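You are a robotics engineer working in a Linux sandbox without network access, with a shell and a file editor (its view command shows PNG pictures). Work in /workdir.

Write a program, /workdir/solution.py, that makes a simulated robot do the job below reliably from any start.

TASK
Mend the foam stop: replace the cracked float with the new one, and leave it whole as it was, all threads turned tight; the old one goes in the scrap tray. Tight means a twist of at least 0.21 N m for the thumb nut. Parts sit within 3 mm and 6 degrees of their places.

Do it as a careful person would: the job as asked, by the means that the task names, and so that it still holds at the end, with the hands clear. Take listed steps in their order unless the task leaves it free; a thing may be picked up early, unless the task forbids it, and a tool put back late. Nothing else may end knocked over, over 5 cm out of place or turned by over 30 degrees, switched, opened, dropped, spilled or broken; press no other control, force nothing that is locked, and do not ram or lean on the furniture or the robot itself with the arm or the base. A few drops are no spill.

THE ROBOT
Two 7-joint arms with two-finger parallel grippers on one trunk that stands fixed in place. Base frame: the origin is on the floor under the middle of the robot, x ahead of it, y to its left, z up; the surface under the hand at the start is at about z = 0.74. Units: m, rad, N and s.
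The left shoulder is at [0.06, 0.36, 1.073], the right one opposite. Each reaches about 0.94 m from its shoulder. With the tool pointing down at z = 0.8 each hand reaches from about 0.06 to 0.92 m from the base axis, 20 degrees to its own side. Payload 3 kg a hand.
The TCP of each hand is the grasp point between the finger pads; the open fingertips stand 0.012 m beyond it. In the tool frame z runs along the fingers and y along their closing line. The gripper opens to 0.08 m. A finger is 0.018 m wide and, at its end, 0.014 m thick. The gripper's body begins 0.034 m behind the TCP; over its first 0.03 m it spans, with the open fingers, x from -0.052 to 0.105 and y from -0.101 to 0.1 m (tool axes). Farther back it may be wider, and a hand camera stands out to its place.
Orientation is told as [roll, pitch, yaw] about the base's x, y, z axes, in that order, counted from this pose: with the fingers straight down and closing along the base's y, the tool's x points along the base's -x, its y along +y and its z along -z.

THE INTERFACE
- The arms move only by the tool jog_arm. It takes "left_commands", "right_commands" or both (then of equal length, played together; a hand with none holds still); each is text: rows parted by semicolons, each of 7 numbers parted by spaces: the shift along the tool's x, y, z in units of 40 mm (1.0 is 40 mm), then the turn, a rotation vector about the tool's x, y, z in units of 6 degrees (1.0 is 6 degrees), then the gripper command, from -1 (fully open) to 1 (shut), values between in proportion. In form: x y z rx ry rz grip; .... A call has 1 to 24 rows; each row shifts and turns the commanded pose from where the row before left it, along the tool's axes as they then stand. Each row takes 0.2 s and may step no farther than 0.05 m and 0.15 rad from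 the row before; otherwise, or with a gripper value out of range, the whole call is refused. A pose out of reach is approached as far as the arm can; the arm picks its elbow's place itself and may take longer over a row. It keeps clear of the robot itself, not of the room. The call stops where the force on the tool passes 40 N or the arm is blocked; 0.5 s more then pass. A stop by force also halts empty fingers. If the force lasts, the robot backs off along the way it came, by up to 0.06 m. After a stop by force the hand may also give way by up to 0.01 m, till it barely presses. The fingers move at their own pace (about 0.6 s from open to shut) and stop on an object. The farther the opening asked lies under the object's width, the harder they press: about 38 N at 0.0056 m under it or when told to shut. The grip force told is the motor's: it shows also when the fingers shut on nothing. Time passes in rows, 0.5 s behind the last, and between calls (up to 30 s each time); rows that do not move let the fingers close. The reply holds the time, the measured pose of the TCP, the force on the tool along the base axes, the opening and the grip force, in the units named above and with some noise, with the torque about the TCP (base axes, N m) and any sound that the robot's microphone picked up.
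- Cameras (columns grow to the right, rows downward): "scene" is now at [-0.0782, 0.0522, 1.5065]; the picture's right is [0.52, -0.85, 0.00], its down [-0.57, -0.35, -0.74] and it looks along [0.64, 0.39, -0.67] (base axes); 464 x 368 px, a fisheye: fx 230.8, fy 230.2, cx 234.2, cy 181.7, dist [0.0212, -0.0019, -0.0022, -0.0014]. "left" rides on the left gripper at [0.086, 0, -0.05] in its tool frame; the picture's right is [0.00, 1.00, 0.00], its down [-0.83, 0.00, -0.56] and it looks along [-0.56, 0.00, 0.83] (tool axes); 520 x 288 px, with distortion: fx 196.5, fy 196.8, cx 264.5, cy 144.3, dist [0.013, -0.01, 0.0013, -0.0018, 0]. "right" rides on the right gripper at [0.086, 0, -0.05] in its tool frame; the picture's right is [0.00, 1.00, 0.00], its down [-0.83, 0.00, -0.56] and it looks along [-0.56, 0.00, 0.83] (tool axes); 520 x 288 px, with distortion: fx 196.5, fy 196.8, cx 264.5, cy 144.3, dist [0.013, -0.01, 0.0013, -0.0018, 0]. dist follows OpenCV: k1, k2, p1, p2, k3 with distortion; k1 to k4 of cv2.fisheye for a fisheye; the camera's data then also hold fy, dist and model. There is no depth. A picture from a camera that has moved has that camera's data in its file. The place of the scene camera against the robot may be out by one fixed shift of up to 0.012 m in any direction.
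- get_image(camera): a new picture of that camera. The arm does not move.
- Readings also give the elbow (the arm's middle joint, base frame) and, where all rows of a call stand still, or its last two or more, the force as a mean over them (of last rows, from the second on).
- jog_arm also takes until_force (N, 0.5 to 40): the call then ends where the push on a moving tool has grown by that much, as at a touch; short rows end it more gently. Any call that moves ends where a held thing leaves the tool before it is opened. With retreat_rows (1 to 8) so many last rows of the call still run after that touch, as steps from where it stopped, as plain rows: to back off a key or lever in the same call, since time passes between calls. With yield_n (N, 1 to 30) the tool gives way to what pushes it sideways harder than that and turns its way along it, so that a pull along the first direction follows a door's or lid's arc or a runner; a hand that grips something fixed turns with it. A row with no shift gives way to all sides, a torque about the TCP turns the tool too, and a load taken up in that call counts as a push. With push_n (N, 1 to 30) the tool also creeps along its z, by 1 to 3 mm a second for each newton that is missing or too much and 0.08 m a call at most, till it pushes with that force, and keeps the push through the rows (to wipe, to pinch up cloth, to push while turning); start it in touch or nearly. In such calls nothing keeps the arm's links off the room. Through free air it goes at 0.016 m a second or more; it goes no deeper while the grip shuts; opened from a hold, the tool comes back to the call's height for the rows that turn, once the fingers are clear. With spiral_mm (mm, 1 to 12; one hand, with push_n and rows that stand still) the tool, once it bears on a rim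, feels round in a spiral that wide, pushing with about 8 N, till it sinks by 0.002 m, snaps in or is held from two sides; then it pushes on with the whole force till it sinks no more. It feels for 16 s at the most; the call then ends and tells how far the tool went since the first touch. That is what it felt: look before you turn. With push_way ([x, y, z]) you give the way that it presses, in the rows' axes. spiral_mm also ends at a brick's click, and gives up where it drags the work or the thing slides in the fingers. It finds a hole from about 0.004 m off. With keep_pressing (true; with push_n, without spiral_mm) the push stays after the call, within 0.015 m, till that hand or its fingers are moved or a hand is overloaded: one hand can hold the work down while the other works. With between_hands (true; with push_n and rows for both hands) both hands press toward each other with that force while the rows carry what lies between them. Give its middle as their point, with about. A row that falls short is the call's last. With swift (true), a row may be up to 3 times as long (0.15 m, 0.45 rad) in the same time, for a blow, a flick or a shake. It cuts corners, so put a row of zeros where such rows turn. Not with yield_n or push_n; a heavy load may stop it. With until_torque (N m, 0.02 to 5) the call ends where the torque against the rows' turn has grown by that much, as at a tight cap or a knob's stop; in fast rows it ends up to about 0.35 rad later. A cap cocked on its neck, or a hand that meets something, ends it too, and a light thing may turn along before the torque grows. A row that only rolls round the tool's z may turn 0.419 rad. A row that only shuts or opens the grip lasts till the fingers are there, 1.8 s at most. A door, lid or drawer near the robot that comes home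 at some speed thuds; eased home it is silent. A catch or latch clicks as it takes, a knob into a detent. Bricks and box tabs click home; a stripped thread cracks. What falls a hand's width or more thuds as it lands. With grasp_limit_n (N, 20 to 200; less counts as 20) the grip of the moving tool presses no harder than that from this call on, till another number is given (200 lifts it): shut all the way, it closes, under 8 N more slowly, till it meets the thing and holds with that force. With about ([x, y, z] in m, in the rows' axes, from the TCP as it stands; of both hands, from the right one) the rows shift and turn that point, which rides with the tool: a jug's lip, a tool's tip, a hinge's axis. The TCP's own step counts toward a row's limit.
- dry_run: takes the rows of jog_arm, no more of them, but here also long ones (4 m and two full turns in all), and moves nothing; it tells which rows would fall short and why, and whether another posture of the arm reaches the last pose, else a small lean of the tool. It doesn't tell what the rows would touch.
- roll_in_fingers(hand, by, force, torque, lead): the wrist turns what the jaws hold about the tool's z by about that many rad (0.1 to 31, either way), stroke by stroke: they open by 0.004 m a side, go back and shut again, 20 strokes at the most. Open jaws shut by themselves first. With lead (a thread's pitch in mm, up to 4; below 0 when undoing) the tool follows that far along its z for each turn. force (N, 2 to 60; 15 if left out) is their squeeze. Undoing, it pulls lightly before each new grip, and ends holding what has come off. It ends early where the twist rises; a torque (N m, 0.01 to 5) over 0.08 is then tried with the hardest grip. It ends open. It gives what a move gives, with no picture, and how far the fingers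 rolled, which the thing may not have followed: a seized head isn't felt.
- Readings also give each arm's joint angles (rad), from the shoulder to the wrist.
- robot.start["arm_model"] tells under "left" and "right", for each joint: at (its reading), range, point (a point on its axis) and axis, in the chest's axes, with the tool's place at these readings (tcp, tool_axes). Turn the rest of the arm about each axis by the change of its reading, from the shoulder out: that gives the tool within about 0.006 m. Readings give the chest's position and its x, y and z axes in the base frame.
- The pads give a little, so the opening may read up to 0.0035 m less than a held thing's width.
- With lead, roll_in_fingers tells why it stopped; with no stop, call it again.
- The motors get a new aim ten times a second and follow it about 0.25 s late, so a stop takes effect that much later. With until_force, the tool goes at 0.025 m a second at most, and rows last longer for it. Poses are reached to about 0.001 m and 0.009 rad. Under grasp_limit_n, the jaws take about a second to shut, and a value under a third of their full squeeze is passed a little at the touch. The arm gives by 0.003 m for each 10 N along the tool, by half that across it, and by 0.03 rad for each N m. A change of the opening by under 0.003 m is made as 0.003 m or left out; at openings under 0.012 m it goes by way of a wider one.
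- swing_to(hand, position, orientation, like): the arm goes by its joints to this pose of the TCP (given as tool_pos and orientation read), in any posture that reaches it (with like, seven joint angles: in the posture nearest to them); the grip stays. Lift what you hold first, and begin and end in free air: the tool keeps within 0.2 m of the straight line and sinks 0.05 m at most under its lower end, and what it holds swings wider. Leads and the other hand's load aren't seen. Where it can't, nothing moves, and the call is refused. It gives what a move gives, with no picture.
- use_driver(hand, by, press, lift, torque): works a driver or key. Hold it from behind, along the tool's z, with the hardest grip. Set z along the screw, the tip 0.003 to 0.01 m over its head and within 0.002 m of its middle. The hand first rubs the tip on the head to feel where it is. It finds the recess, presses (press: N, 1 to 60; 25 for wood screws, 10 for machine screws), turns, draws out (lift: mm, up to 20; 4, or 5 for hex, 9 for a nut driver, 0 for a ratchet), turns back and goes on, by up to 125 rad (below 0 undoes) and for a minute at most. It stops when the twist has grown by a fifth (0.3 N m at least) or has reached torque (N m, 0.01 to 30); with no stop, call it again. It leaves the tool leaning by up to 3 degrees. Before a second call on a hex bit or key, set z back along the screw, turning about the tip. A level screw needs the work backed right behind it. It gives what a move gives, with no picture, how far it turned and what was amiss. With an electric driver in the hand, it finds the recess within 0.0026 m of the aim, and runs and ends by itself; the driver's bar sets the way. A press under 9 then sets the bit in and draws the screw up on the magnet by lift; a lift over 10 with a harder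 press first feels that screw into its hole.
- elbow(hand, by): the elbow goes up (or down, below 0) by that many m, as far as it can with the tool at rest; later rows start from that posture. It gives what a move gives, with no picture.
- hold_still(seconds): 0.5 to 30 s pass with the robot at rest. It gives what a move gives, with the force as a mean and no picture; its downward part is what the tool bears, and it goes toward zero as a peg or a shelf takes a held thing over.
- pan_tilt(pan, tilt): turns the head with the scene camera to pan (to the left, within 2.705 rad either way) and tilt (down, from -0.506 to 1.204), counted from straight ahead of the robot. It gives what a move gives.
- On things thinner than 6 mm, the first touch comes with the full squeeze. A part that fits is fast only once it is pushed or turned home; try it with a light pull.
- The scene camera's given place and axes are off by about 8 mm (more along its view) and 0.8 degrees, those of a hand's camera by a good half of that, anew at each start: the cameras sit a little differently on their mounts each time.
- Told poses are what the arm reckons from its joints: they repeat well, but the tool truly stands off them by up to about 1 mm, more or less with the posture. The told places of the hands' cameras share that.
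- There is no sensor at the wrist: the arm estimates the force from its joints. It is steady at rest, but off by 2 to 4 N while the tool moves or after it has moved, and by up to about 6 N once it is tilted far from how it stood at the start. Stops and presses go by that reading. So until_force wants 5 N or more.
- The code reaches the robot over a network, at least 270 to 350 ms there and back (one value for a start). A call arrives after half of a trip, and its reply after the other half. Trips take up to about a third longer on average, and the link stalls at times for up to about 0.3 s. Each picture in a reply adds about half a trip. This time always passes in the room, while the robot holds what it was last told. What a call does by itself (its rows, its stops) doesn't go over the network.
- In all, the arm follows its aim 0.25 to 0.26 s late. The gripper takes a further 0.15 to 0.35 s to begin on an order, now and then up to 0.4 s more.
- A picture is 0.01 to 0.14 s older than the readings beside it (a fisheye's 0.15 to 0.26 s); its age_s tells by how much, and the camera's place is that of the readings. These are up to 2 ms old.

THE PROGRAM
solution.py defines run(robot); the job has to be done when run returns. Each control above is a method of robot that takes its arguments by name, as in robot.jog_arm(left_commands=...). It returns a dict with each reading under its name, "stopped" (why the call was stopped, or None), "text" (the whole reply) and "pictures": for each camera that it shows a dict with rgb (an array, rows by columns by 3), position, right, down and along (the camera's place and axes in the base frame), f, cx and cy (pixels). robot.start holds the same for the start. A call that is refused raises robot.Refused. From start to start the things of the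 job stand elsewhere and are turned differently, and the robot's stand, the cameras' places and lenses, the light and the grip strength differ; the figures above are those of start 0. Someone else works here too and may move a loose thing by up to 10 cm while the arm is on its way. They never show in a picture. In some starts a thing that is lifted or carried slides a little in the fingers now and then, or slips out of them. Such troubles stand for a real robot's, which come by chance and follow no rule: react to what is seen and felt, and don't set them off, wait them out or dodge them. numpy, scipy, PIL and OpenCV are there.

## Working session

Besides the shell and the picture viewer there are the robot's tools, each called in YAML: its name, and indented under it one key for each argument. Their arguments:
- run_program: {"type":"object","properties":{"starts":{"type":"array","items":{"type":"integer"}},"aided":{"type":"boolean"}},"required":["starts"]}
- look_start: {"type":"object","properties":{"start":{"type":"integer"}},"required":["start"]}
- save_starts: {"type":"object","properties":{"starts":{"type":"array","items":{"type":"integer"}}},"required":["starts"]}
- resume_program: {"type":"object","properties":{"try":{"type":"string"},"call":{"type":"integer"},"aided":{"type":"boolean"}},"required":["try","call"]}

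Start 0 reads:
time_s: 0.0
left_tool_pos: [0.5262, 0.2982, 1.1154]
left_orientation: [0.002, 0.002, 0.0]
left_ft_force: [0.0, 0.0, 0.0]
left_ft_torque: [0.0, 0.0, 0.0]
left_opening: 0.08
left_grasp_force: 0.0
left_joint angles: [0.017, -0.265, 0.106, 2.243, 0.028, 1.164, 0.108]
left_elbow: [0.056, 0.3511, 1.3989]
right_tool_pos: [0.5345, -0.0929, 1.0851]
right_orientation: [0.0, 0.002, 0.0]
right_ft_force: [0.0, 0.0, 0.0]
right_ft_torque: [0.0, 0.0, 0.0]
right_opening: 0.08
right_grasp_force: 0.1
right_joint angles: [0.384, -0.019, 0.127, 2.054, 0.003, 1.107, 0.511]
right_elbow: [0.1259, -0.322, 1.391]
chest position: [0.0, -0.0003, 1.0731]
chest axes: [[1.0, 0.0, 0.0], [0.0, 1.0, 0.0], [0.0, 0.0, 1.0]]
head pan, tilt: [0.546, 0.731]
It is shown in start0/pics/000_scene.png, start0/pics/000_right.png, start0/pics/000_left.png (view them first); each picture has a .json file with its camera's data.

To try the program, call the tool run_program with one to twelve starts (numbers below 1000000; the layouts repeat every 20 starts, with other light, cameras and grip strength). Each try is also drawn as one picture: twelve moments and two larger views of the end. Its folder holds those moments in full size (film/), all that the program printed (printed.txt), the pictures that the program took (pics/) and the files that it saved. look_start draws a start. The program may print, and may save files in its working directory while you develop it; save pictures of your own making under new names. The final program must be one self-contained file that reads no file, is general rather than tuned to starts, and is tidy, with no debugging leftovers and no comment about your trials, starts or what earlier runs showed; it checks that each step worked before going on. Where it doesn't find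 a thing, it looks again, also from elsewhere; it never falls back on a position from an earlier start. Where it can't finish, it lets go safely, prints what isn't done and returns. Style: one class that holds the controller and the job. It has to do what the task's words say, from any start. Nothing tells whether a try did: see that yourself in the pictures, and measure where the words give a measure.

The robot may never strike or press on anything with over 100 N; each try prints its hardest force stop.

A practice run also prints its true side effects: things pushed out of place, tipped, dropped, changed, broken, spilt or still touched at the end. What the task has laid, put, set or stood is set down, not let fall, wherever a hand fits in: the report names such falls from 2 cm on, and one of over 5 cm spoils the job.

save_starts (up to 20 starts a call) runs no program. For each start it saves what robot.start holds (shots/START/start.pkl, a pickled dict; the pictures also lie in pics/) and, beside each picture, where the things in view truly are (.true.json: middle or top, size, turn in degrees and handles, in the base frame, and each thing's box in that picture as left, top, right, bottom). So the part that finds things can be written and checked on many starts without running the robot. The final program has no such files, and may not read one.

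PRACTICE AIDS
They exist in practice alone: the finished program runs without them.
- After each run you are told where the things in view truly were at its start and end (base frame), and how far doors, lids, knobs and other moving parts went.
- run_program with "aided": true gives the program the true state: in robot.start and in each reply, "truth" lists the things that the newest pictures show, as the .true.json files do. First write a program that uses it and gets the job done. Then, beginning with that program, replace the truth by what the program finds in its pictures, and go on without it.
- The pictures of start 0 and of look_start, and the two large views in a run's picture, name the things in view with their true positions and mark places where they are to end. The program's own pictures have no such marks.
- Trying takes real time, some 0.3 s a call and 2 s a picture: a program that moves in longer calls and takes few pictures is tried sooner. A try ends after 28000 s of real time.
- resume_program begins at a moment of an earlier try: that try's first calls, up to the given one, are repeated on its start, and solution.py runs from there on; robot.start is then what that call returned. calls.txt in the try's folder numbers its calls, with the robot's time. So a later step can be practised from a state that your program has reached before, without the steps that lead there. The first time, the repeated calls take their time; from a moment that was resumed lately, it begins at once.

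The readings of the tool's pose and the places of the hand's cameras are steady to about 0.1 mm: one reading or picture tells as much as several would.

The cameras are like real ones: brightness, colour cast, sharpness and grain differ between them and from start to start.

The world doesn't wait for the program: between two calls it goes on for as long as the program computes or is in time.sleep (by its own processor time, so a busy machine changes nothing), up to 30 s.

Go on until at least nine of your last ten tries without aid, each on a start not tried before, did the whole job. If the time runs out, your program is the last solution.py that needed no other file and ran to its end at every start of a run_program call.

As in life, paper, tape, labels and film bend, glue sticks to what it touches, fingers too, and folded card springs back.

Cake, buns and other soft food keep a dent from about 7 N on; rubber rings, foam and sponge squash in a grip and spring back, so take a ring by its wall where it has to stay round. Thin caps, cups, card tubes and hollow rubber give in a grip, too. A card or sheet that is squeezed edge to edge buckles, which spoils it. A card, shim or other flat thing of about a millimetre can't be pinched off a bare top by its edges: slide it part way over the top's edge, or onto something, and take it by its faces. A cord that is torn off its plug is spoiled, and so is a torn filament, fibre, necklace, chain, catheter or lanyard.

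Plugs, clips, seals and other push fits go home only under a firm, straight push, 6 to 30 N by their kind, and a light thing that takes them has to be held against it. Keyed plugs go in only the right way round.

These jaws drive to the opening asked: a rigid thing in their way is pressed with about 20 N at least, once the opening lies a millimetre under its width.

```bash
cd /workdir; ls -laR . | head -50; cat start0/pics/*.json; nproc; free -g; python3 -V
```

```text
.:
total 16
drwxr-xr-x  4 agent agent 4096 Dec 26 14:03 .
drwxr-xr-x 22 root  root  4096 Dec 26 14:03 ..
drwxr-xr-x  2 agent agent 4096 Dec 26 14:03 pics
drwxr-xr-x  3 agent agent 4096 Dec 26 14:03 start0

./pics:
total 8
drwxr-xr-x 2 agent agent 4096 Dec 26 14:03 .
drwxr-xr-x 4 agent agent 4096 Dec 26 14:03 ..

./start0:
total 12
drwxr-xr-x 3 agent agent 4096 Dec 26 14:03 .
drwxr-xr-x 4 agent agent 4096 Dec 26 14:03 ..
drwxr-xr-x 2 agent agent 4096 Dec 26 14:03 pics

./start0/pics:
total 680
drwxr-xr-x 2 agent agent   4096 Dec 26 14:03 .
drwxr-xr-x 3 agent agent   4096 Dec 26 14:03 ..
-rw-r--r-- 1 agent agent    271 Jan  1  1970 000_left.json
-rw-r--r-- 1 agent agent 236913 Jan  1  1970 000_left.png
-rw-r--r-- 1 agent agent    273 Jan  1  1970 000_right.json
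-rw-r--r-- 1 agent agent 183171 Jan  1  1970 000_right.png
-rw-r--r-- 1 agent agent    277 Jan  1  1970 000_scene.json
-rw-r--r-- 1 agent agent 250960 Jan  1  1970 000_scene.png
{"position": [0.4407, 0.2987, 1.1658], "right": [0.0005, 1.0, 0.0017], "down": [0.8279, -0.0013, 0.5608], "along": [0.5608, 0.0012, -0.8279], "f": 196.5, "cx": 264.5, "cy": 144.3, "fy": 196.8, "dist": [0.013, -0.01, 0.0013, -0.0018, 0], "model": "radial", "age_s": 0.035}{"position": [0.4488, -0.0937, 1.1347], "right": [0.0006, 1.0, 0.0001], "down": [0.8276, -0.0005, 0.5613], "along": [0.5613, -0.0002, -0.8276], "f": 196.5, "cx": 264.5, "cy": 144.3, "fy": 196.8, "dist": [0.013, -0.01, 0.0013, -0.0018, 0], "model": "radial", "age_s": 0.026}{"position": [-0.0782, 0.0522, 1.5065], "right": [0.5194, -0.8545, 0.0], "down": [-0.5706, -0.3469, -0.7444], "along": [0.6361, 0.3867, -0.6677], "f": 230.8, "cx": 234.2, "cy": 181.7, "fy": 230.2, "dist": [0.0212, -0.0019, -0.0022, -0.0014], "model": "fisheye", "age_s": 0.186}2
               total        used        free      shared  buff/cache   available
Mem:               3           0           3           0           0           3
Swap:              0           0           0
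Python 3.13.15
```

View /workdir/start0/pics/000_scene.png

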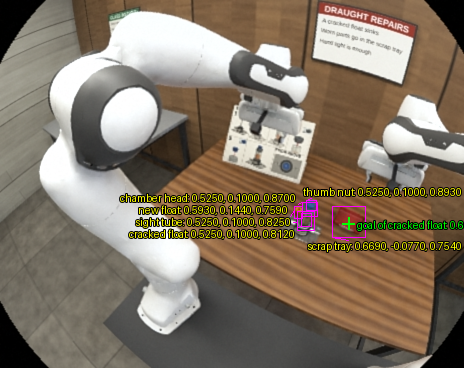

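View /workdir/start0/pics/000_right.png

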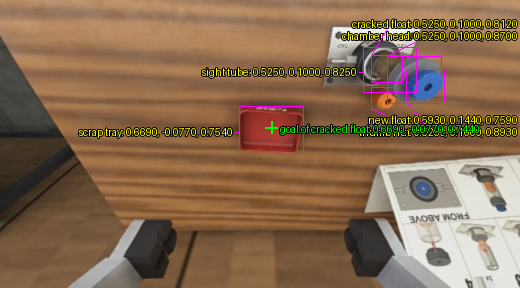

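View /workdir/start0/pics/000_left.png

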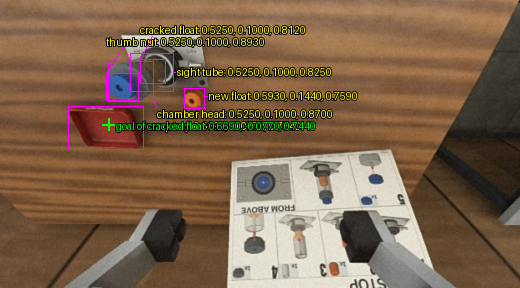

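save_starts:
  starts: [0,1,2,3,4,5,6,7,8,9,10,11,12,13,14,15,16,17,18,19]

```text
shots/0: start.pkl, pics/000_scene.true.json, pics/000_right.true.json, pics/000_left.true.json
shots/1: start.pkl, pics/000_scene.true.json, pics/000_right.true.json, pics/000_left.true.json
shots/2: start.pkl, pics/000_scene.true.json, pics/000_right.true.json, pics/000_left.true.json
shots/3: start.pkl, pics/000_scene.true.json, pics/000_right.true.json, pics/000_left.true.json
shots/4: start.pkl, pics/000_scene.true.json, pics/000_right.true.json, pics/000_left.true.json
shots/5: start.pkl, pics/000_scene.true.json, pics/000_right.true.json, pics/000_left.true.json
shots/6: start.pkl, pics/000_scene.true.json, pics/000_right.true.json, pics/000_left.true.json
shots/7: start.pkl, pics/000_scene.true.json, pics/000_right.true.json, pics/000_left.true.json
shots/8: start.pkl, pics/000_scene.true.json, pics/000_right.true.json, pics/000_left.true.json
shots/9: start.pkl, pics/000_scene.true.json, pics/000_right.true.json, pics/000_left.true.json
shots/10: start.pkl, pics/000_scene.true.json, pics/000_right.true.json, pics/000_left.true.json
shots/11: start.pkl, pics/000_scene.true.json, pics/000_right.true.json, pics/000_left.true.json
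shots/12: start.pkl, pics/000_scene.true.json, pics/000_right.true.json, pics/000_left.true.json
shots/13: start.pkl, pics/000_scene.true.json, pics/000_right.true.json, pics/000_left.true.json
shots/14: start.pkl, pics/000_scene.true.json, pics/000_right.true.json, pics/000_left.true.json
shots/15: start.pkl, pics/000_scene.true.json, pics/000_right.true.json, pics/000_left.true.json
shots/16: start.pkl, pics/000_scene.true.json, pics/000_right.true.json, pics/000_left.true.json
shots/17: start.pkl, pics/000_scene.true.json, pics/000_right.true.json, pics/000_left.true.json
shots/18: start.pkl, pics/000_scene.true.json, pics/000_right.true.json, pics/000_left.true.json
shots/19: start.pkl, pics/000_scene.true.json, pics/000_right.true.json, pics/000_left.true.json
```

```bash
cd /workdir; ls -R shots/0; cat shots/0/pics/000_right.true.json; python3 -c "
import pickle
s=pickle.load(open('shots/0/start.pkl','rb'))
for k,v in s.items():
    if k=='pictures':
        for c,p in v.items(): print(c,{a:(b.shape if hasattr(b,'shape') and a=='rgb' else b) for a,b in p.items()})
    else: print(k,v)
"
```

```text
shots/0:
pics
start.pkl

shots/0/pics:
000_left.json
000_left.png
000_left.true.json
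000_right.json
000_right.png
000_right.true.json
000_scene.json
000_scene.png
000_scene.true.json
{"time_s": 0.0, "things": [{"name": "new float", "centre": [0.593, 0.144, 0.759], "size": [0.034, 0.034, 0.038], "yaw": -22.0, "tilt": 0, "foot_top_z": [0.74, 0.778], "box": [371, 87, 397, 109]}, {"name": "sight tube", "centre": [0.525, 0.1, 0.825], "size": [0.051, 0.051, 0.08], "yaw": -90.0, "tilt": 0, "foot_top_z": [0.785, 0.865], "box": [363, 47, 416, 92]}, {"name": "chamber head", "centre": [0.525, 0.1, 0.87], "size": [0.054, 0.054, 0.026], "yaw": -90.0, "tilt": 0, "foot_top_z": [0.857, 0.883], "box": [387, 56, 441, 103]}, {"name": "thumb nut", "centre": [0.525, 0.1, 0.893], "size": [0.033, 0.033, 0.02], "yaw": -90.0, "tilt": 0, "foot_top_z": [0.883, 0.903], "box": [406, 69, 444, 101]}, {"name": "cracked float", "centre": [0.525, 0.1, 0.812], "size": [0.034, 0.034, 0.038], "yaw": -90.0, "tilt": 0, "foot_top_z": [0.793, 0.831], "box": [371, 55, 402, 82]}, {"name": "fob scrap", "top": [0.669, -0.077, 0.744], "size": [0.124, 0.094], "yaw": -93.0}, {"name": "scrap tray", "centre": [0.669, -0.077, 0.754], "size": [0.13, 0.1, 0.028], "yaw": -93.0, "tilt": 0, "foot_top_z": [0.74, 0.768], "box": [239, 106, 303, 153]}]}stopped None
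text time_s: 0.0
left_tool_pos: [0.5262, 0.2982, 1.1154]
left_orientation: [0.002, 0.002, 0.0]
left_ft_force: [0.0, 0.0, 0.0]
left_ft_torque: [0.0, 0.0, 0.0]
left_opening: 0.08
left_grasp_force: 0.0
left_joint angles: [0.017, -0.265, 0.106, 2.243, 0.028, 1.164, 0.108]
left_elbow: [0.056, 0.3511, 1.3989]
right_tool_pos: [0.5345, -0.0929, 1.0851]
right_orientation: [0.0, 0.002, 0.0]
right_ft_force: [0.0, 0.0, 0.0]
right_ft_torque: [0.0, 0.0, 0.0]
right_opening: 0.08
right_grasp_force: 0.1
right_joint angles: [0.384, -0.019, 0.127, 2.054, 0.003, 1.107, 0.511]
right_elbow: [0.1259, -0.322, 1.391]
chest position: [0.0, -0.0003, 1.0731]
chest axes: [[1.0, 0.0, 0.0], [0.0, 1.0, 0.0], [0.0, 0.0, 1.0]]
head pan, tilt: [0.546, 0.731]
time_s 0.0
left_tool_pos [0.5262, 0.2982, 1.1154]
left_orientation [0.002, 0.002, 0.0]
left_ft_force [0.0, 0.0, 0.0]
left_ft_torque [0.0, 0.0, 0.0]
left_opening 0.08
left_grasp_force 0.0
left_joint angles [0.017, -0.265, 0.106, 2.243, 0.028, 1.164, 0.108]
left_elbow [0.056, 0.3511, 1.3989]
right_tool_pos [0.5345, -0.0929, 1.0851]
right_orientation [0.0, 0.002, 0.0]
right_ft_force [0.0, 0.0, 0.0]
right_ft_torque [0.0, 0.0, 0.0]
right_opening 0.08
right_grasp_force 0.1
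right_joint angles [0.384, -0.019, 0.127, 2.054, 0.003, 1.107, 0.511]
right_elbow [0.1259, -0.322, 1.391]
chest position [0.0, -0.0003, 1.0731]
chest axes [[1.0, 0.0, 0.0], [0.0, 1.0, 0.0], [0.0, 0.0, 1.0]]
head pan, tilt [0.546, 0.731]
scene {'position': array([-0.0782,  0.0522,  1.5065]), 'right': array([ 0.5194, -0.8545,  0.    ]), 'down': array([-0.5706, -0.3469, -0.7444]), 'along': array([ 0.6361,  0.3867, -0.6677]), 'f': 230.8, 'cx': 234.2, 'cy': 181.7, 'fy': 230.2, 'dist': array([ 0.0212, -0.0019, -0.0022, -0.0014]), 'model': 'fisheye', 'age_s': 0.186, 'rgb': (368, 464, 3)}
right {'position': array([ 0.4488, -0.0937,  1.1347]), 'right': array([6.e-04, 1.e+00, 1.e-04]), 'down': array([ 8.276e-01, -5.000e-04,  5.613e-01]), 'along': array([ 5.613e-01, -2.000e-04, -8.276e-01]), 'f': 196.5, 'cx': 264.5, 'cy': 144.3, 'fy': 196.8, 'dist': array([ 0.013 , -0.01  ,  0.0013, -0.0018,  0.    ]), 'model': 'radial', 'age_s': 0.026, 'rgb': (288, 520, 3)}
left {'position': array([0.4407, 0.2987, 1.1658]), 'right': array([5.0e-04, 1.0e+00, 1.7e-03]), 'down': array([ 0.8279, -0.0013,  0.5608]), 'along': array([ 0.5608,  0.0012, -0.8279]), 'f': 196.5, 'cx': 264.5, 'cy': 144.3, 'fy': 196.8, 'dist': array([ 0.013 , -0.01  ,  0.0013, -0.0018,  0.    ]), 'model': 'radial', 'age_s': 0.035, 'rgb': (288, 520, 3)}
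arm_model {'left': {'at': [0.01728, -0.26494, 0.10612, 2.24327, 0.02862, 1.16326, 0.10838], 'range': [[-2.86234, 2.86234], [-1.72788, 1.72788], [-2.86234, 2.86234], [0.10472, 3.03687], [-2.86234, 2.86234], [-0.57596, 3.12414], [-3.64774, 2.07694]], 'point': [[0.06, 0.36, 0.0], [0.06, 0.36, 0.0], [-0.0227, 0.3614, 0.305], [0.0563, 0.3513, 0.3265], [0.4389, 0.3074, 0.2494], [0.4389, 0.3074, 0.2494], [0.5263, 0.2981, 0.1423]], 'axis': [[0.0, 0.0, -1.0], [0.0173, 0.9999, 0.0], [0.2618, -0.0045, -0.9651], [0.1194, 0.9925, 0.0277], [-0.9122, 0.0987, 0.3976], [0.1082, 0.9941, 0.0015], [0.0012, -0.0016, 1.0]], 'slides': [False, False, False, False, False, False, False], 'tcp': [0.5262, 0.2982, 0.0423], 'tool_axes': [[-1.0, 0.0, 0.0012], [0.0, 1.0, 0.0016], [-0.0012, 0.0016, -1.0]]}, 'right': {'at': [0.38467, -0.01972, 0.12723, 2.05478, 0.00314, 1.10724, 0.51051], 'range': [[-2.86234, 2.86234], [-1.72788, 1.72788], [-2.86234, 2.86234], [0.10472, 3.03687], [-2.86234, 2.86234], [-0.57596, 3.12414], [-3.64774, 2.07694]], 'point': [[0.06, -0.36, 0.0], [0.06, -0.36, 0.0], [0.0542, -0.3623, 0.3159], [0.1262, -0.3219, 0.3175], [0.4578, -0.1359, 0.2193], [0.4578, -0.1359, 0.2193], [0.5345, -0.0929, 0.1122]], 'axis': [[0.0, 0.0, 1.0], [-0.3752, 0.927, 0.0], [-0.0182, -0.0074, 0.9998], [-0.4898, 0.8718, -0.0025], [0.78, 0.4369, -0.448], [-0.4886, 0.8725, 0.0003], [-0.0009, -0.0002, -1.0]], 'slides': [False, False, False, False, False, False, False], 'tcp': [0.5344, -0.0929, 0.0122], 'tool_axes': [[-1.0, 0.0001, 0.0009], [0.0001, 1.0, -0.0002], [-0.0009, -0.0002, -1.0]]}}
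```

```bash
cd /workdir; python3 -c "
import pickle,json,glob
import numpy as np
for i in range(20):
    s=pickle.load(open(f'shots/{i}/start.pkl','rb'))
    T={}
    vis={}
    for c in ['scene','left','right']:
        for t in json.load(open(f'shots/{i}/pics/000_{c}.true.json'))['things']:
            T[t['name']]=t; vis.setdefault(t['name'],[]).append(c[0])
    print(i,s['left_tool_pos'],s['right_tool_pos'],s['left_orientation'],s['right_orientation'],s['chest position'],s['head pan, tilt'])
    for n,t in T.items(): print('    ',n,t.get('centre',t.get('top')),t['size'],t['yaw'],''.join(vis[n]))
"
python3 -c "
from PIL import Image
import numpy as np
for cam in ['scene','left','right']:
    ims=[Image.open(f'/workdir/shots/{i}/pics/000_{cam}.png') for i in range(20)]
    w,h=ims[0].size
    M=Image.new('RGB',(w*4,h*5))
    for i,im in enumerate(ims): M.paste(im,((i%4)*w,(i//4)*h))
    M.save(f'/workdir/pics/m_{cam}.png')
"
```

```text
0 [0.5262, 0.2982, 1.1154] [0.5345, -0.0929, 1.0851] [0.002, 0.002, 0.0] [0.0, 0.002, 0.0] [0.0, -0.0003, 1.0731] [0.546, 0.731]
     new float [0.593, 0.144, 0.759] [0.034, 0.034, 0.038] -22.0 slr
     sight tube [0.525, 0.1, 0.825] [0.051, 0.051, 0.08] -90.0 slr
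     chamber head [0.525, 0.1, 0.87] [0.054, 0.054, 0.026] -90.0 slr
     thumb nut [0.525, 0.1, 0.893] [0.033, 0.033, 0.02] -90.0 slr
     cracked float [0.525, 0.1, 0.812] [0.034, 0.034, 0.038] -90.0 slr
     fob scrap [0.669, -0.077, 0.744] [0.124, 0.094] -93.0 slr
     scrap tray [0.669, -0.077, 0.754] [0.13, 0.1, 0.028] -93.0 slr
1 [0.544, 0.2002, 1.1095] [0.4625, -0.2449, 1.1286] [0.0, 0.0, 0.002] [0.0, 0.002, 0.0] [0.0001, -0.0, 1.0731] [-0.606, 0.965]
     new float [0.526, 0.045, 0.759] [0.034, 0.034, 0.038] 146.0 slr
     sight tube [0.625, 0.05, 0.825] [0.051, 0.051, 0.08] -90.0 slr
     chamber head [0.625, 0.05, 0.87] [0.054, 0.054, 0.026] -90.0 slr
     thumb nut [0.625, 0.05, 0.893] [0.033, 0.033, 0.02] -90.0 slr
     cracked float [0.625, 0.05, 0.812] [0.034, 0.034, 0.038] -90.0 slr
     fob scrap [0.564, -0.214, 0.744] [0.124, 0.094] -99.0 slr
     scrap tray [0.564, -0.214, 0.754] [0.13, 0.1, 0.028] -99.0 slr
2 [0.6656, 0.2111, 1.1474] [0.5682, -0.3533, 1.0995] [0.0, -0.002, -0.002] [0.0, -0.001, 0.002] [0.0001, 0.0002, 1.073] [-0.145, 0.623]
     new float [0.758, -0.054, 0.759] [0.034, 0.034, 0.038] 158.0 slr
     sight tube [0.625, 0.0, 0.825] [0.051, 0.051, 0.08] -90.0 slr
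     chamber head [0.625, 0.0, 0.87] [0.054, 0.054, 0.026] -90.0 slr
     thumb nut [0.625, 0.0, 0.893] [0.033, 0.033, 0.02] -90.0 slr
     cracked float [0.625, 0.0, 0.812] [0.034, 0.034, 0.038] -90.0 slr
     fob scrap [0.741, -0.172, 0.744] [0.124, 0.094] -73.0 slr
     leaflet [0.934, 0.218, 0.873] [0.42, 0.193, 0.265] -71.0 slr
     scrap tray [0.741, -0.172, 0.754] [0.13, 0.1, 0.028] -73.0 slr
3 [0.5712, 0.1426, 1.0979] [0.5314, -0.3695, 1.1711] [0.0, 0.0, 0.002] [0.0, 0.0, 0.0] [-0.0, -0.0, 1.0731] [-0.241, 0.663]
     new float [0.502, -0.017, 0.759] [0.034, 0.034, 0.038] 36.0 slr
     sight tube [0.625, -0.1, 0.825] [0.051, 0.051, 0.08] -90.0 slr
     chamber head [0.625, -0.1, 0.87] [0.054, 0.054, 0.026] -90.0 slr
     thumb nut [0.625, -0.1, 0.893] [0.033, 0.033, 0.02] -90.0 slr
     cracked float [0.625, -0.1, 0.812] [0.034, 0.034, 0.038] -90.0 slr
     fob scrap [0.812, -0.202, 0.744] [0.124, 0.094] -74.0 slr
4 [0.5264, 0.2668, 1.1718] [0.5548, -0.1597, 1.1125] [0.0, 0.0, 0.002] [0.0, 0.002, 0.0] [0.0, -0.0001, 1.073] [0.578, 1.049]
     new float [0.406, 0.124, 0.759] [0.034, 0.034, 0.038] 107.0 slr
     sight tube [0.525, 0.1, 0.825] [0.051, 0.051, 0.08] -90.0 slr
     chamber head [0.525, 0.1, 0.87] [0.054, 0.054, 0.026] -90.0 slr
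     thumb nut [0.525, 0.1, 0.893] [0.033, 0.033, 0.02] -90.0 slr
     cracked float [0.525, 0.1, 0.812] [0.034, 0.034, 0.038] -90.0 slr
     fob scrap [0.636, -0.088, 0.744] [0.124, 0.094] -102.0 slr
     scrap tray [0.636, -0.088, 0.754] [0.13, 0.1, 0.028] -102.0 slr
     leaflet [0.789, 0.335, 0.873] [0.42, 0.193, 0.265] -69.0 slr
5 [0.5117, 0.2792, 1.1832] [0.5677, -0.1788, 1.1552] [0.0, 0.0, 0.0] [0.0, 0.0, 0.0] [-0.0002, 0.0001, 1.0728] [0.264, 0.707]
     new float [0.521, 0.212, 0.759] [0.034, 0.034, 0.038] -112.0 slr
     sight tube [0.525, 0.05, 0.825] [0.051, 0.051, 0.08] -90.0 slr
     chamber head [0.525, 0.05, 0.87] [0.054, 0.054, 0.026] -90.0 slr
     thumb nut [0.525, 0.05, 0.893] [0.033, 0.033, 0.02] -90.0 slr
     cracked float [0.525, 0.05, 0.812] [0.034, 0.034, 0.038] -90.0 slr
     fob scrap [0.523, -0.219, 0.744] [0.124, 0.094] -68.0 slr
     scrap tray [0.523, -0.219, 0.754] [0.13, 0.1, 0.028] -68.0 slr
6 [0.4274, 0.3626, 1.1332] [0.5301, -0.0273, 1.15] [0.0, 0.0, 0.0] [0.0, -0.002, 0.002] [-0.0001, 0.0, 1.073] [0.62, 0.958]
     new float [0.427, 0.257, 0.759] [0.034, 0.034, 0.038] -119.0 slr
     sight tube [0.525, 0.15, 0.825] [0.051, 0.051, 0.08] -90.0 slr
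     chamber head [0.525, 0.15, 0.87] [0.054, 0.054, 0.026] -90.0 slr
     thumb nut [0.525, 0.15, 0.893] [0.033, 0.033, 0.02] -90.0 slr
     cracked float [0.525, 0.15, 0.812] [0.034, 0.034, 0.038] -90.0 slr
     fob scrap [0.561, -0.041, 0.744] [0.124, 0.094] -64.0 slr
     scrap tray [0.561, -0.041, 0.754] [0.13, 0.1, 0.028] -64.0 slr
7 [0.5717, 0.3601, 1.0798] [0.5863, -0.1596, 1.1732] [0.0, 0.0, 0.002] [0.0, 0.0, 0.0] [0.0002, -0.0, 1.073] [-0.017, 0.611]
     new float [0.619, 0.286, 0.759] [0.034, 0.034, 0.038] -152.0 slr
     sight tube [0.625, 0.1, 0.825] [0.051, 0.051, 0.08] -90.0 slr
     chamber head [0.625, 0.1, 0.87] [0.054, 0.054, 0.026] -90.0 slr
     thumb nut [0.625, 0.1, 0.893] [0.033, 0.033, 0.02] -90.0 slr
     cracked float [0.625, 0.1, 0.812] [0.034, 0.034, 0.038] -90.0 slr
     fob scrap [0.747, 0.016, 0.744] [0.124, 0.094] -97.0 slr
     leaflet [0.943, 0.403, 0.873] [0.42, 0.193, 0.265] -67.0 slr
8 [0.4849, 0.2127, 1.1449] [0.6402, -0.2797, 1.1619] [0.0, 0.0, 0.0] [0.0, 0.0, -0.002] [-0.0, 0.0002, 1.073] [0.115, 0.85]
     new float [0.514, 0.033, 0.759] [0.034, 0.034, 0.038] 84.0 slr
     sight tube [0.625, 0.1, 0.825] [0.051, 0.051, 0.08] -90.0 slr
     chamber head [0.625, 0.1, 0.87] [0.054, 0.054, 0.026] -90.0 slr
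     thumb nut [0.625, 0.1, 0.893] [0.033, 0.033, 0.02] -90.0 slr
     cracked float [0.625, 0.1, 0.812] [0.034, 0.034, 0.038] -90.0 slr
     fob scrap [0.695, -0.059, 0.744] [0.124, 0.094] -78.0 slr
9 [0.5277, 0.427, 1.1298] [0.6044, -0.1245, 1.0915] [0.0, 0.0, 0.0] [0.0, 0.0, 0.0] [-0.0002, -0.0001, 1.0731] [-0.005, 0.745]
     new float [0.421, 0.225, 0.759] [0.034, 0.034, 0.038] -87.0 slr
     sight tube [0.525, 0.15, 0.825] [0.051, 0.051, 0.08] -90.0 slr
     chamber head [0.525, 0.15, 0.87] [0.054, 0.054, 0.026] -90.0 slr
     thumb nut [0.525, 0.15, 0.893] [0.033, 0.033, 0.02] -90.0 slr
     cracked float [0.525, 0.15, 0.812] [0.034, 0.034, 0.038] -90.0 slr
     fob scrap [0.488, -0.101, 0.744] [0.124, 0.094] -80.0 slr
     scrap tray [0.488, -0.101, 0.754] [0.13, 0.1, 0.028] -80.0 slr
     leaflet [0.81, 0.413, 0.873] [0.42, 0.193, 0.265] -73.0 slr
10 [0.5014, 0.2525, 1.1191] [0.6127, -0.2147, 1.1492] [0.0, -0.002, 0.001] [0.0, 0.0, 0.0] [-0.0001, -0.0, 1.0728] [-0.098, 0.75]
     new float [0.675, 0.224, 0.759] [0.034, 0.034, 0.038] 122.0 slr
     sight tube [0.575, 0.05, 0.825] [0.051, 0.051, 0.08] -90.0 slr
     chamber head [0.575, 0.05, 0.87] [0.054, 0.054, 0.026] -90.0 slr
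     thumb nut [0.575, 0.05, 0.893] [0.033, 0.033, 0.02] -90.0 slr
     cracked float [0.575, 0.05, 0.812] [0.034, 0.034, 0.038] -90.0 slr
     fob scrap [0.577, -0.184, 0.744] [0.124, 0.094] -124.0 slr
     scrap tray [0.577, -0.184, 0.754] [0.13, 0.1, 0.028] -124.0 slr
11 [0.4932, 0.2392, 1.1015] [0.6412, -0.2081, 1.1018] [0.0, 0.0, 0.002] [0.0, -0.002, 0.0] [0.0001, 0.0, 1.0731] [0.094, 0.833]
     new float [0.655, 0.216, 0.759] [0.034, 0.034, 0.038] -23.0 slr
     sight tube [0.575, 0.1, 0.825] [0.051, 0.051, 0.08] -90.0 slr
     chamber head [0.575, 0.1, 0.87] [0.054, 0.054, 0.026] -90.0 slr
     thumb nut [0.575, 0.1, 0.893] [0.033, 0.033, 0.02] -90.0 slr
     cracked float [0.575, 0.1, 0.812] [0.034, 0.034, 0.038] -90.0 slr
     fob scrap [0.675, -0.062, 0.744] [0.124, 0.094] -82.0 slr
     scrap tray [0.675, -0.062, 0.754] [0.13, 0.1, 0.028] -82.0 slr
12 [0.4846, 0.1786, 1.1533] [0.6181, -0.1616, 1.178] [0.0, 0.0, 0.002] [0.0, 0.002, 0.002] [0.0, 0.0, 1.0729] [-0.456, 0.663]
     new float [0.344, 0.049, 0.759] [0.034, 0.034, 0.038] 46.0 slr
     sight tube [0.525, 0.05, 0.825] [0.051, 0.051, 0.08] -90.0 slr
     chamber head [0.525, 0.05, 0.87] [0.054, 0.054, 0.026] -90.0 slr
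     thumb nut [0.525, 0.05, 0.893] [0.033, 0.033, 0.02] -90.0 slr
     cracked float [0.525, 0.05, 0.812] [0.034, 0.034, 0.038] -90.0 slr
     fob scrap [0.73, -0.081, 0.744] [0.124, 0.094] -86.0 slr
13 [0.4693, 0.2268, 1.1236] [0.5699, -0.1807, 1.1224] [0.0, 0.0, 0.002] [0.0, 0.0, 0.0] [-0.0002, -0.0001, 1.0728] [-0.094, 0.967]
     new float [0.368, 0.207, 0.759] [0.034, 0.034, 0.038] -126.0 slr
     sight tube [0.525, 0.1, 0.825] [0.051, 0.051, 0.08] -90.0 slr
     chamber head [0.525, 0.1, 0.87] [0.054, 0.054, 0.026] -90.0 slr
     thumb nut [0.525, 0.1, 0.893] [0.033, 0.033, 0.02] -90.0 slr
     cracked float [0.525, 0.1, 0.812] [0.034, 0.034, 0.038] -90.0 slr
     fob scrap [0.626, -0.124, 0.744] [0.124, 0.094] -81.0 slr
     scrap tray [0.626, -0.124, 0.754] [0.13, 0.1, 0.028] -81.0 slr
14 [0.6543, 0.1784, 1.1259] [0.48, -0.2493, 1.1713] [0.0, 0.0, 0.0] [0.0, 0.0, 0.0] [0.0001, 0.0001, 1.0729] [-0.035, 0.682]
     new float [0.484, 0.222, 0.759] [0.034, 0.034, 0.038] -40.0 slr
     sight tube [0.575, -0.05, 0.825] [0.051, 0.051, 0.08] -90.0 slr
     chamber head [0.575, -0.05, 0.87] [0.054, 0.054, 0.026] -90.0 slr
     thumb nut [0.575, -0.05, 0.893] [0.033, 0.033, 0.02] -90.0 slr
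     cracked float [0.575, -0.05, 0.812] [0.034, 0.034, 0.038] -90.0 slr
     fob scrap [0.704, -0.236, 0.744] [0.124, 0.094] -120.0 slr
     leaflet [0.872, 0.261, 0.873] [0.42, 0.193, 0.265] -96.0 slr
15 [0.483, 0.2676, 1.1857] [0.6563, -0.1471, 1.1147] [0.0, 0.0, 0.0] [0.0, 0.0, 0.0] [0.0002, 0.0, 1.0731] [-0.309, 0.864]
     new float [0.561, 0.275, 0.759] [0.034, 0.034, 0.038] 154.0 slr
     sight tube [0.525, 0.1, 0.825] [0.051, 0.051, 0.08] -90.0 slr
     chamber head [0.525, 0.1, 0.87] [0.054, 0.054, 0.026] -90.0 slr
     thumb nut [0.525, 0.1, 0.893] [0.033, 0.033, 0.02] -90.0 slr
     cracked float [0.525, 0.1, 0.812] [0.034, 0.034, 0.038] -90.0 slr
     fob scrap [0.606, -0.135, 0.744] [0.124, 0.094] -103.0 slr
     scrap tray [0.606, -0.135, 0.754] [0.13, 0.1, 0.028] -103.0 slr
16 [0.6041, 0.2622, 1.1214] [0.5708, -0.2237, 1.0871] [0.0, 0.0, 0.0] [0.0, 0.0, 0.0] [-0.0001, -0.0001, 1.073] [0.262, 0.738]
     new float [0.548, 0.025, 0.759] [0.034, 0.034, 0.038] -114.0 slr
     sight tube [0.675, 0.05, 0.825] [0.051, 0.051, 0.08] -90.0 slr
     chamber head [0.675, 0.05, 0.87] [0.054, 0.054, 0.026] -90.0 slr
     thumb nut [0.675, 0.05, 0.893] [0.033, 0.033, 0.02] -90.0 slr
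     cracked float [0.675, 0.05, 0.812] [0.034, 0.034, 0.038] -90.0 slr
     fob scrap [0.634, -0.171, 0.744] [0.124, 0.094] -116.0 slr
     scrap tray [0.634, -0.171, 0.754] [0.13, 0.1, 0.028] -116.0 slr
17 [0.4827, 0.191, 1.1627] [0.5938, -0.1926, 1.1587] [0.0, 0.0, 0.0] [0.0, 0.0, 0.0] [-0.0, 0.0001, 1.0729] [-0.08, 0.634]
     new float [0.599, 0.198, 0.759] [0.034, 0.034, 0.038] -71.0 slr
     sight tube [0.625, 0.0, 0.825] [0.051, 0.051, 0.08] -90.0 slr
     chamber head [0.625, 0.0, 0.87] [0.054, 0.054, 0.026] -90.0 slr
     thumb nut [0.625, 0.0, 0.893] [0.033, 0.033, 0.02] -90.0 slr
     cracked float [0.625, 0.0, 0.812] [0.034, 0.034, 0.038] -90.0 slr
     fob scrap [0.586, -0.225, 0.744] [0.124, 0.094] -99.0 slr
     scrap tray [0.586, -0.225, 0.754] [0.13, 0.1, 0.028] -99.0 slr
18 [0.479, 0.2726, 1.1127] [0.6731, -0.1025, 1.1559] [0.0, 0.002, -0.002] [0.0, 0.0, 0.0] [-0.0001, 0.0, 1.0729] [0.056, 0.747]
     new float [0.44, 0.331, 0.759] [0.034, 0.034, 0.038] 16.0 slr
     sight tube [0.525, 0.1, 0.825] [0.051, 0.051, 0.08] -90.0 slr
     chamber head [0.525, 0.1, 0.87] [0.054, 0.054, 0.026] -90.0 slr
     thumb nut [0.525, 0.1, 0.893] [0.033, 0.033, 0.02] -90.0 slr
     cracked float [0.525, 0.1, 0.812] [0.034, 0.034, 0.038] -90.0 slr
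     fob scrap [0.566, -0.128, 0.744] [0.124, 0.094] -59.0 slr
     scrap tray [0.566, -0.128, 0.754] [0.13, 0.1, 0.028] -59.0 slr
     leaflet [0.814, 0.347, 0.873] [0.42, 0.193, 0.265] -89.0 slr
19 [0.4357, 0.3235, 1.1444] [0.5789, -0.1892, 1.0902] [-0.005, 0.002, 0.005] [0.0, 0.0, 0.0] [-0.0002, 0.0002, 1.0729] [-0.087, 0.967]
     new float [0.687, 0.277, 0.759] [0.034, 0.034, 0.038] -70.0 slr
     sight tube [0.525, 0.1, 0.825] [0.051, 0.051, 0.08] -90.0 slr
     chamber head [0.525, 0.1, 0.87] [0.054, 0.054, 0.026] -90.0 slr
     thumb nut [0.525, 0.1, 0.893] [0.033, 0.033, 0.02] -90.0 slr
     cracked float [0.525, 0.1, 0.812] [0.034, 0.034, 0.038] -90.0 slr
     fob scrap [0.66, -0.061, 0.744] [0.124, 0.094] -59.0 slr
     scrap tray [0.66, -0.061, 0.754] [0.13, 0.1, 0.028] -59.0 slr
```

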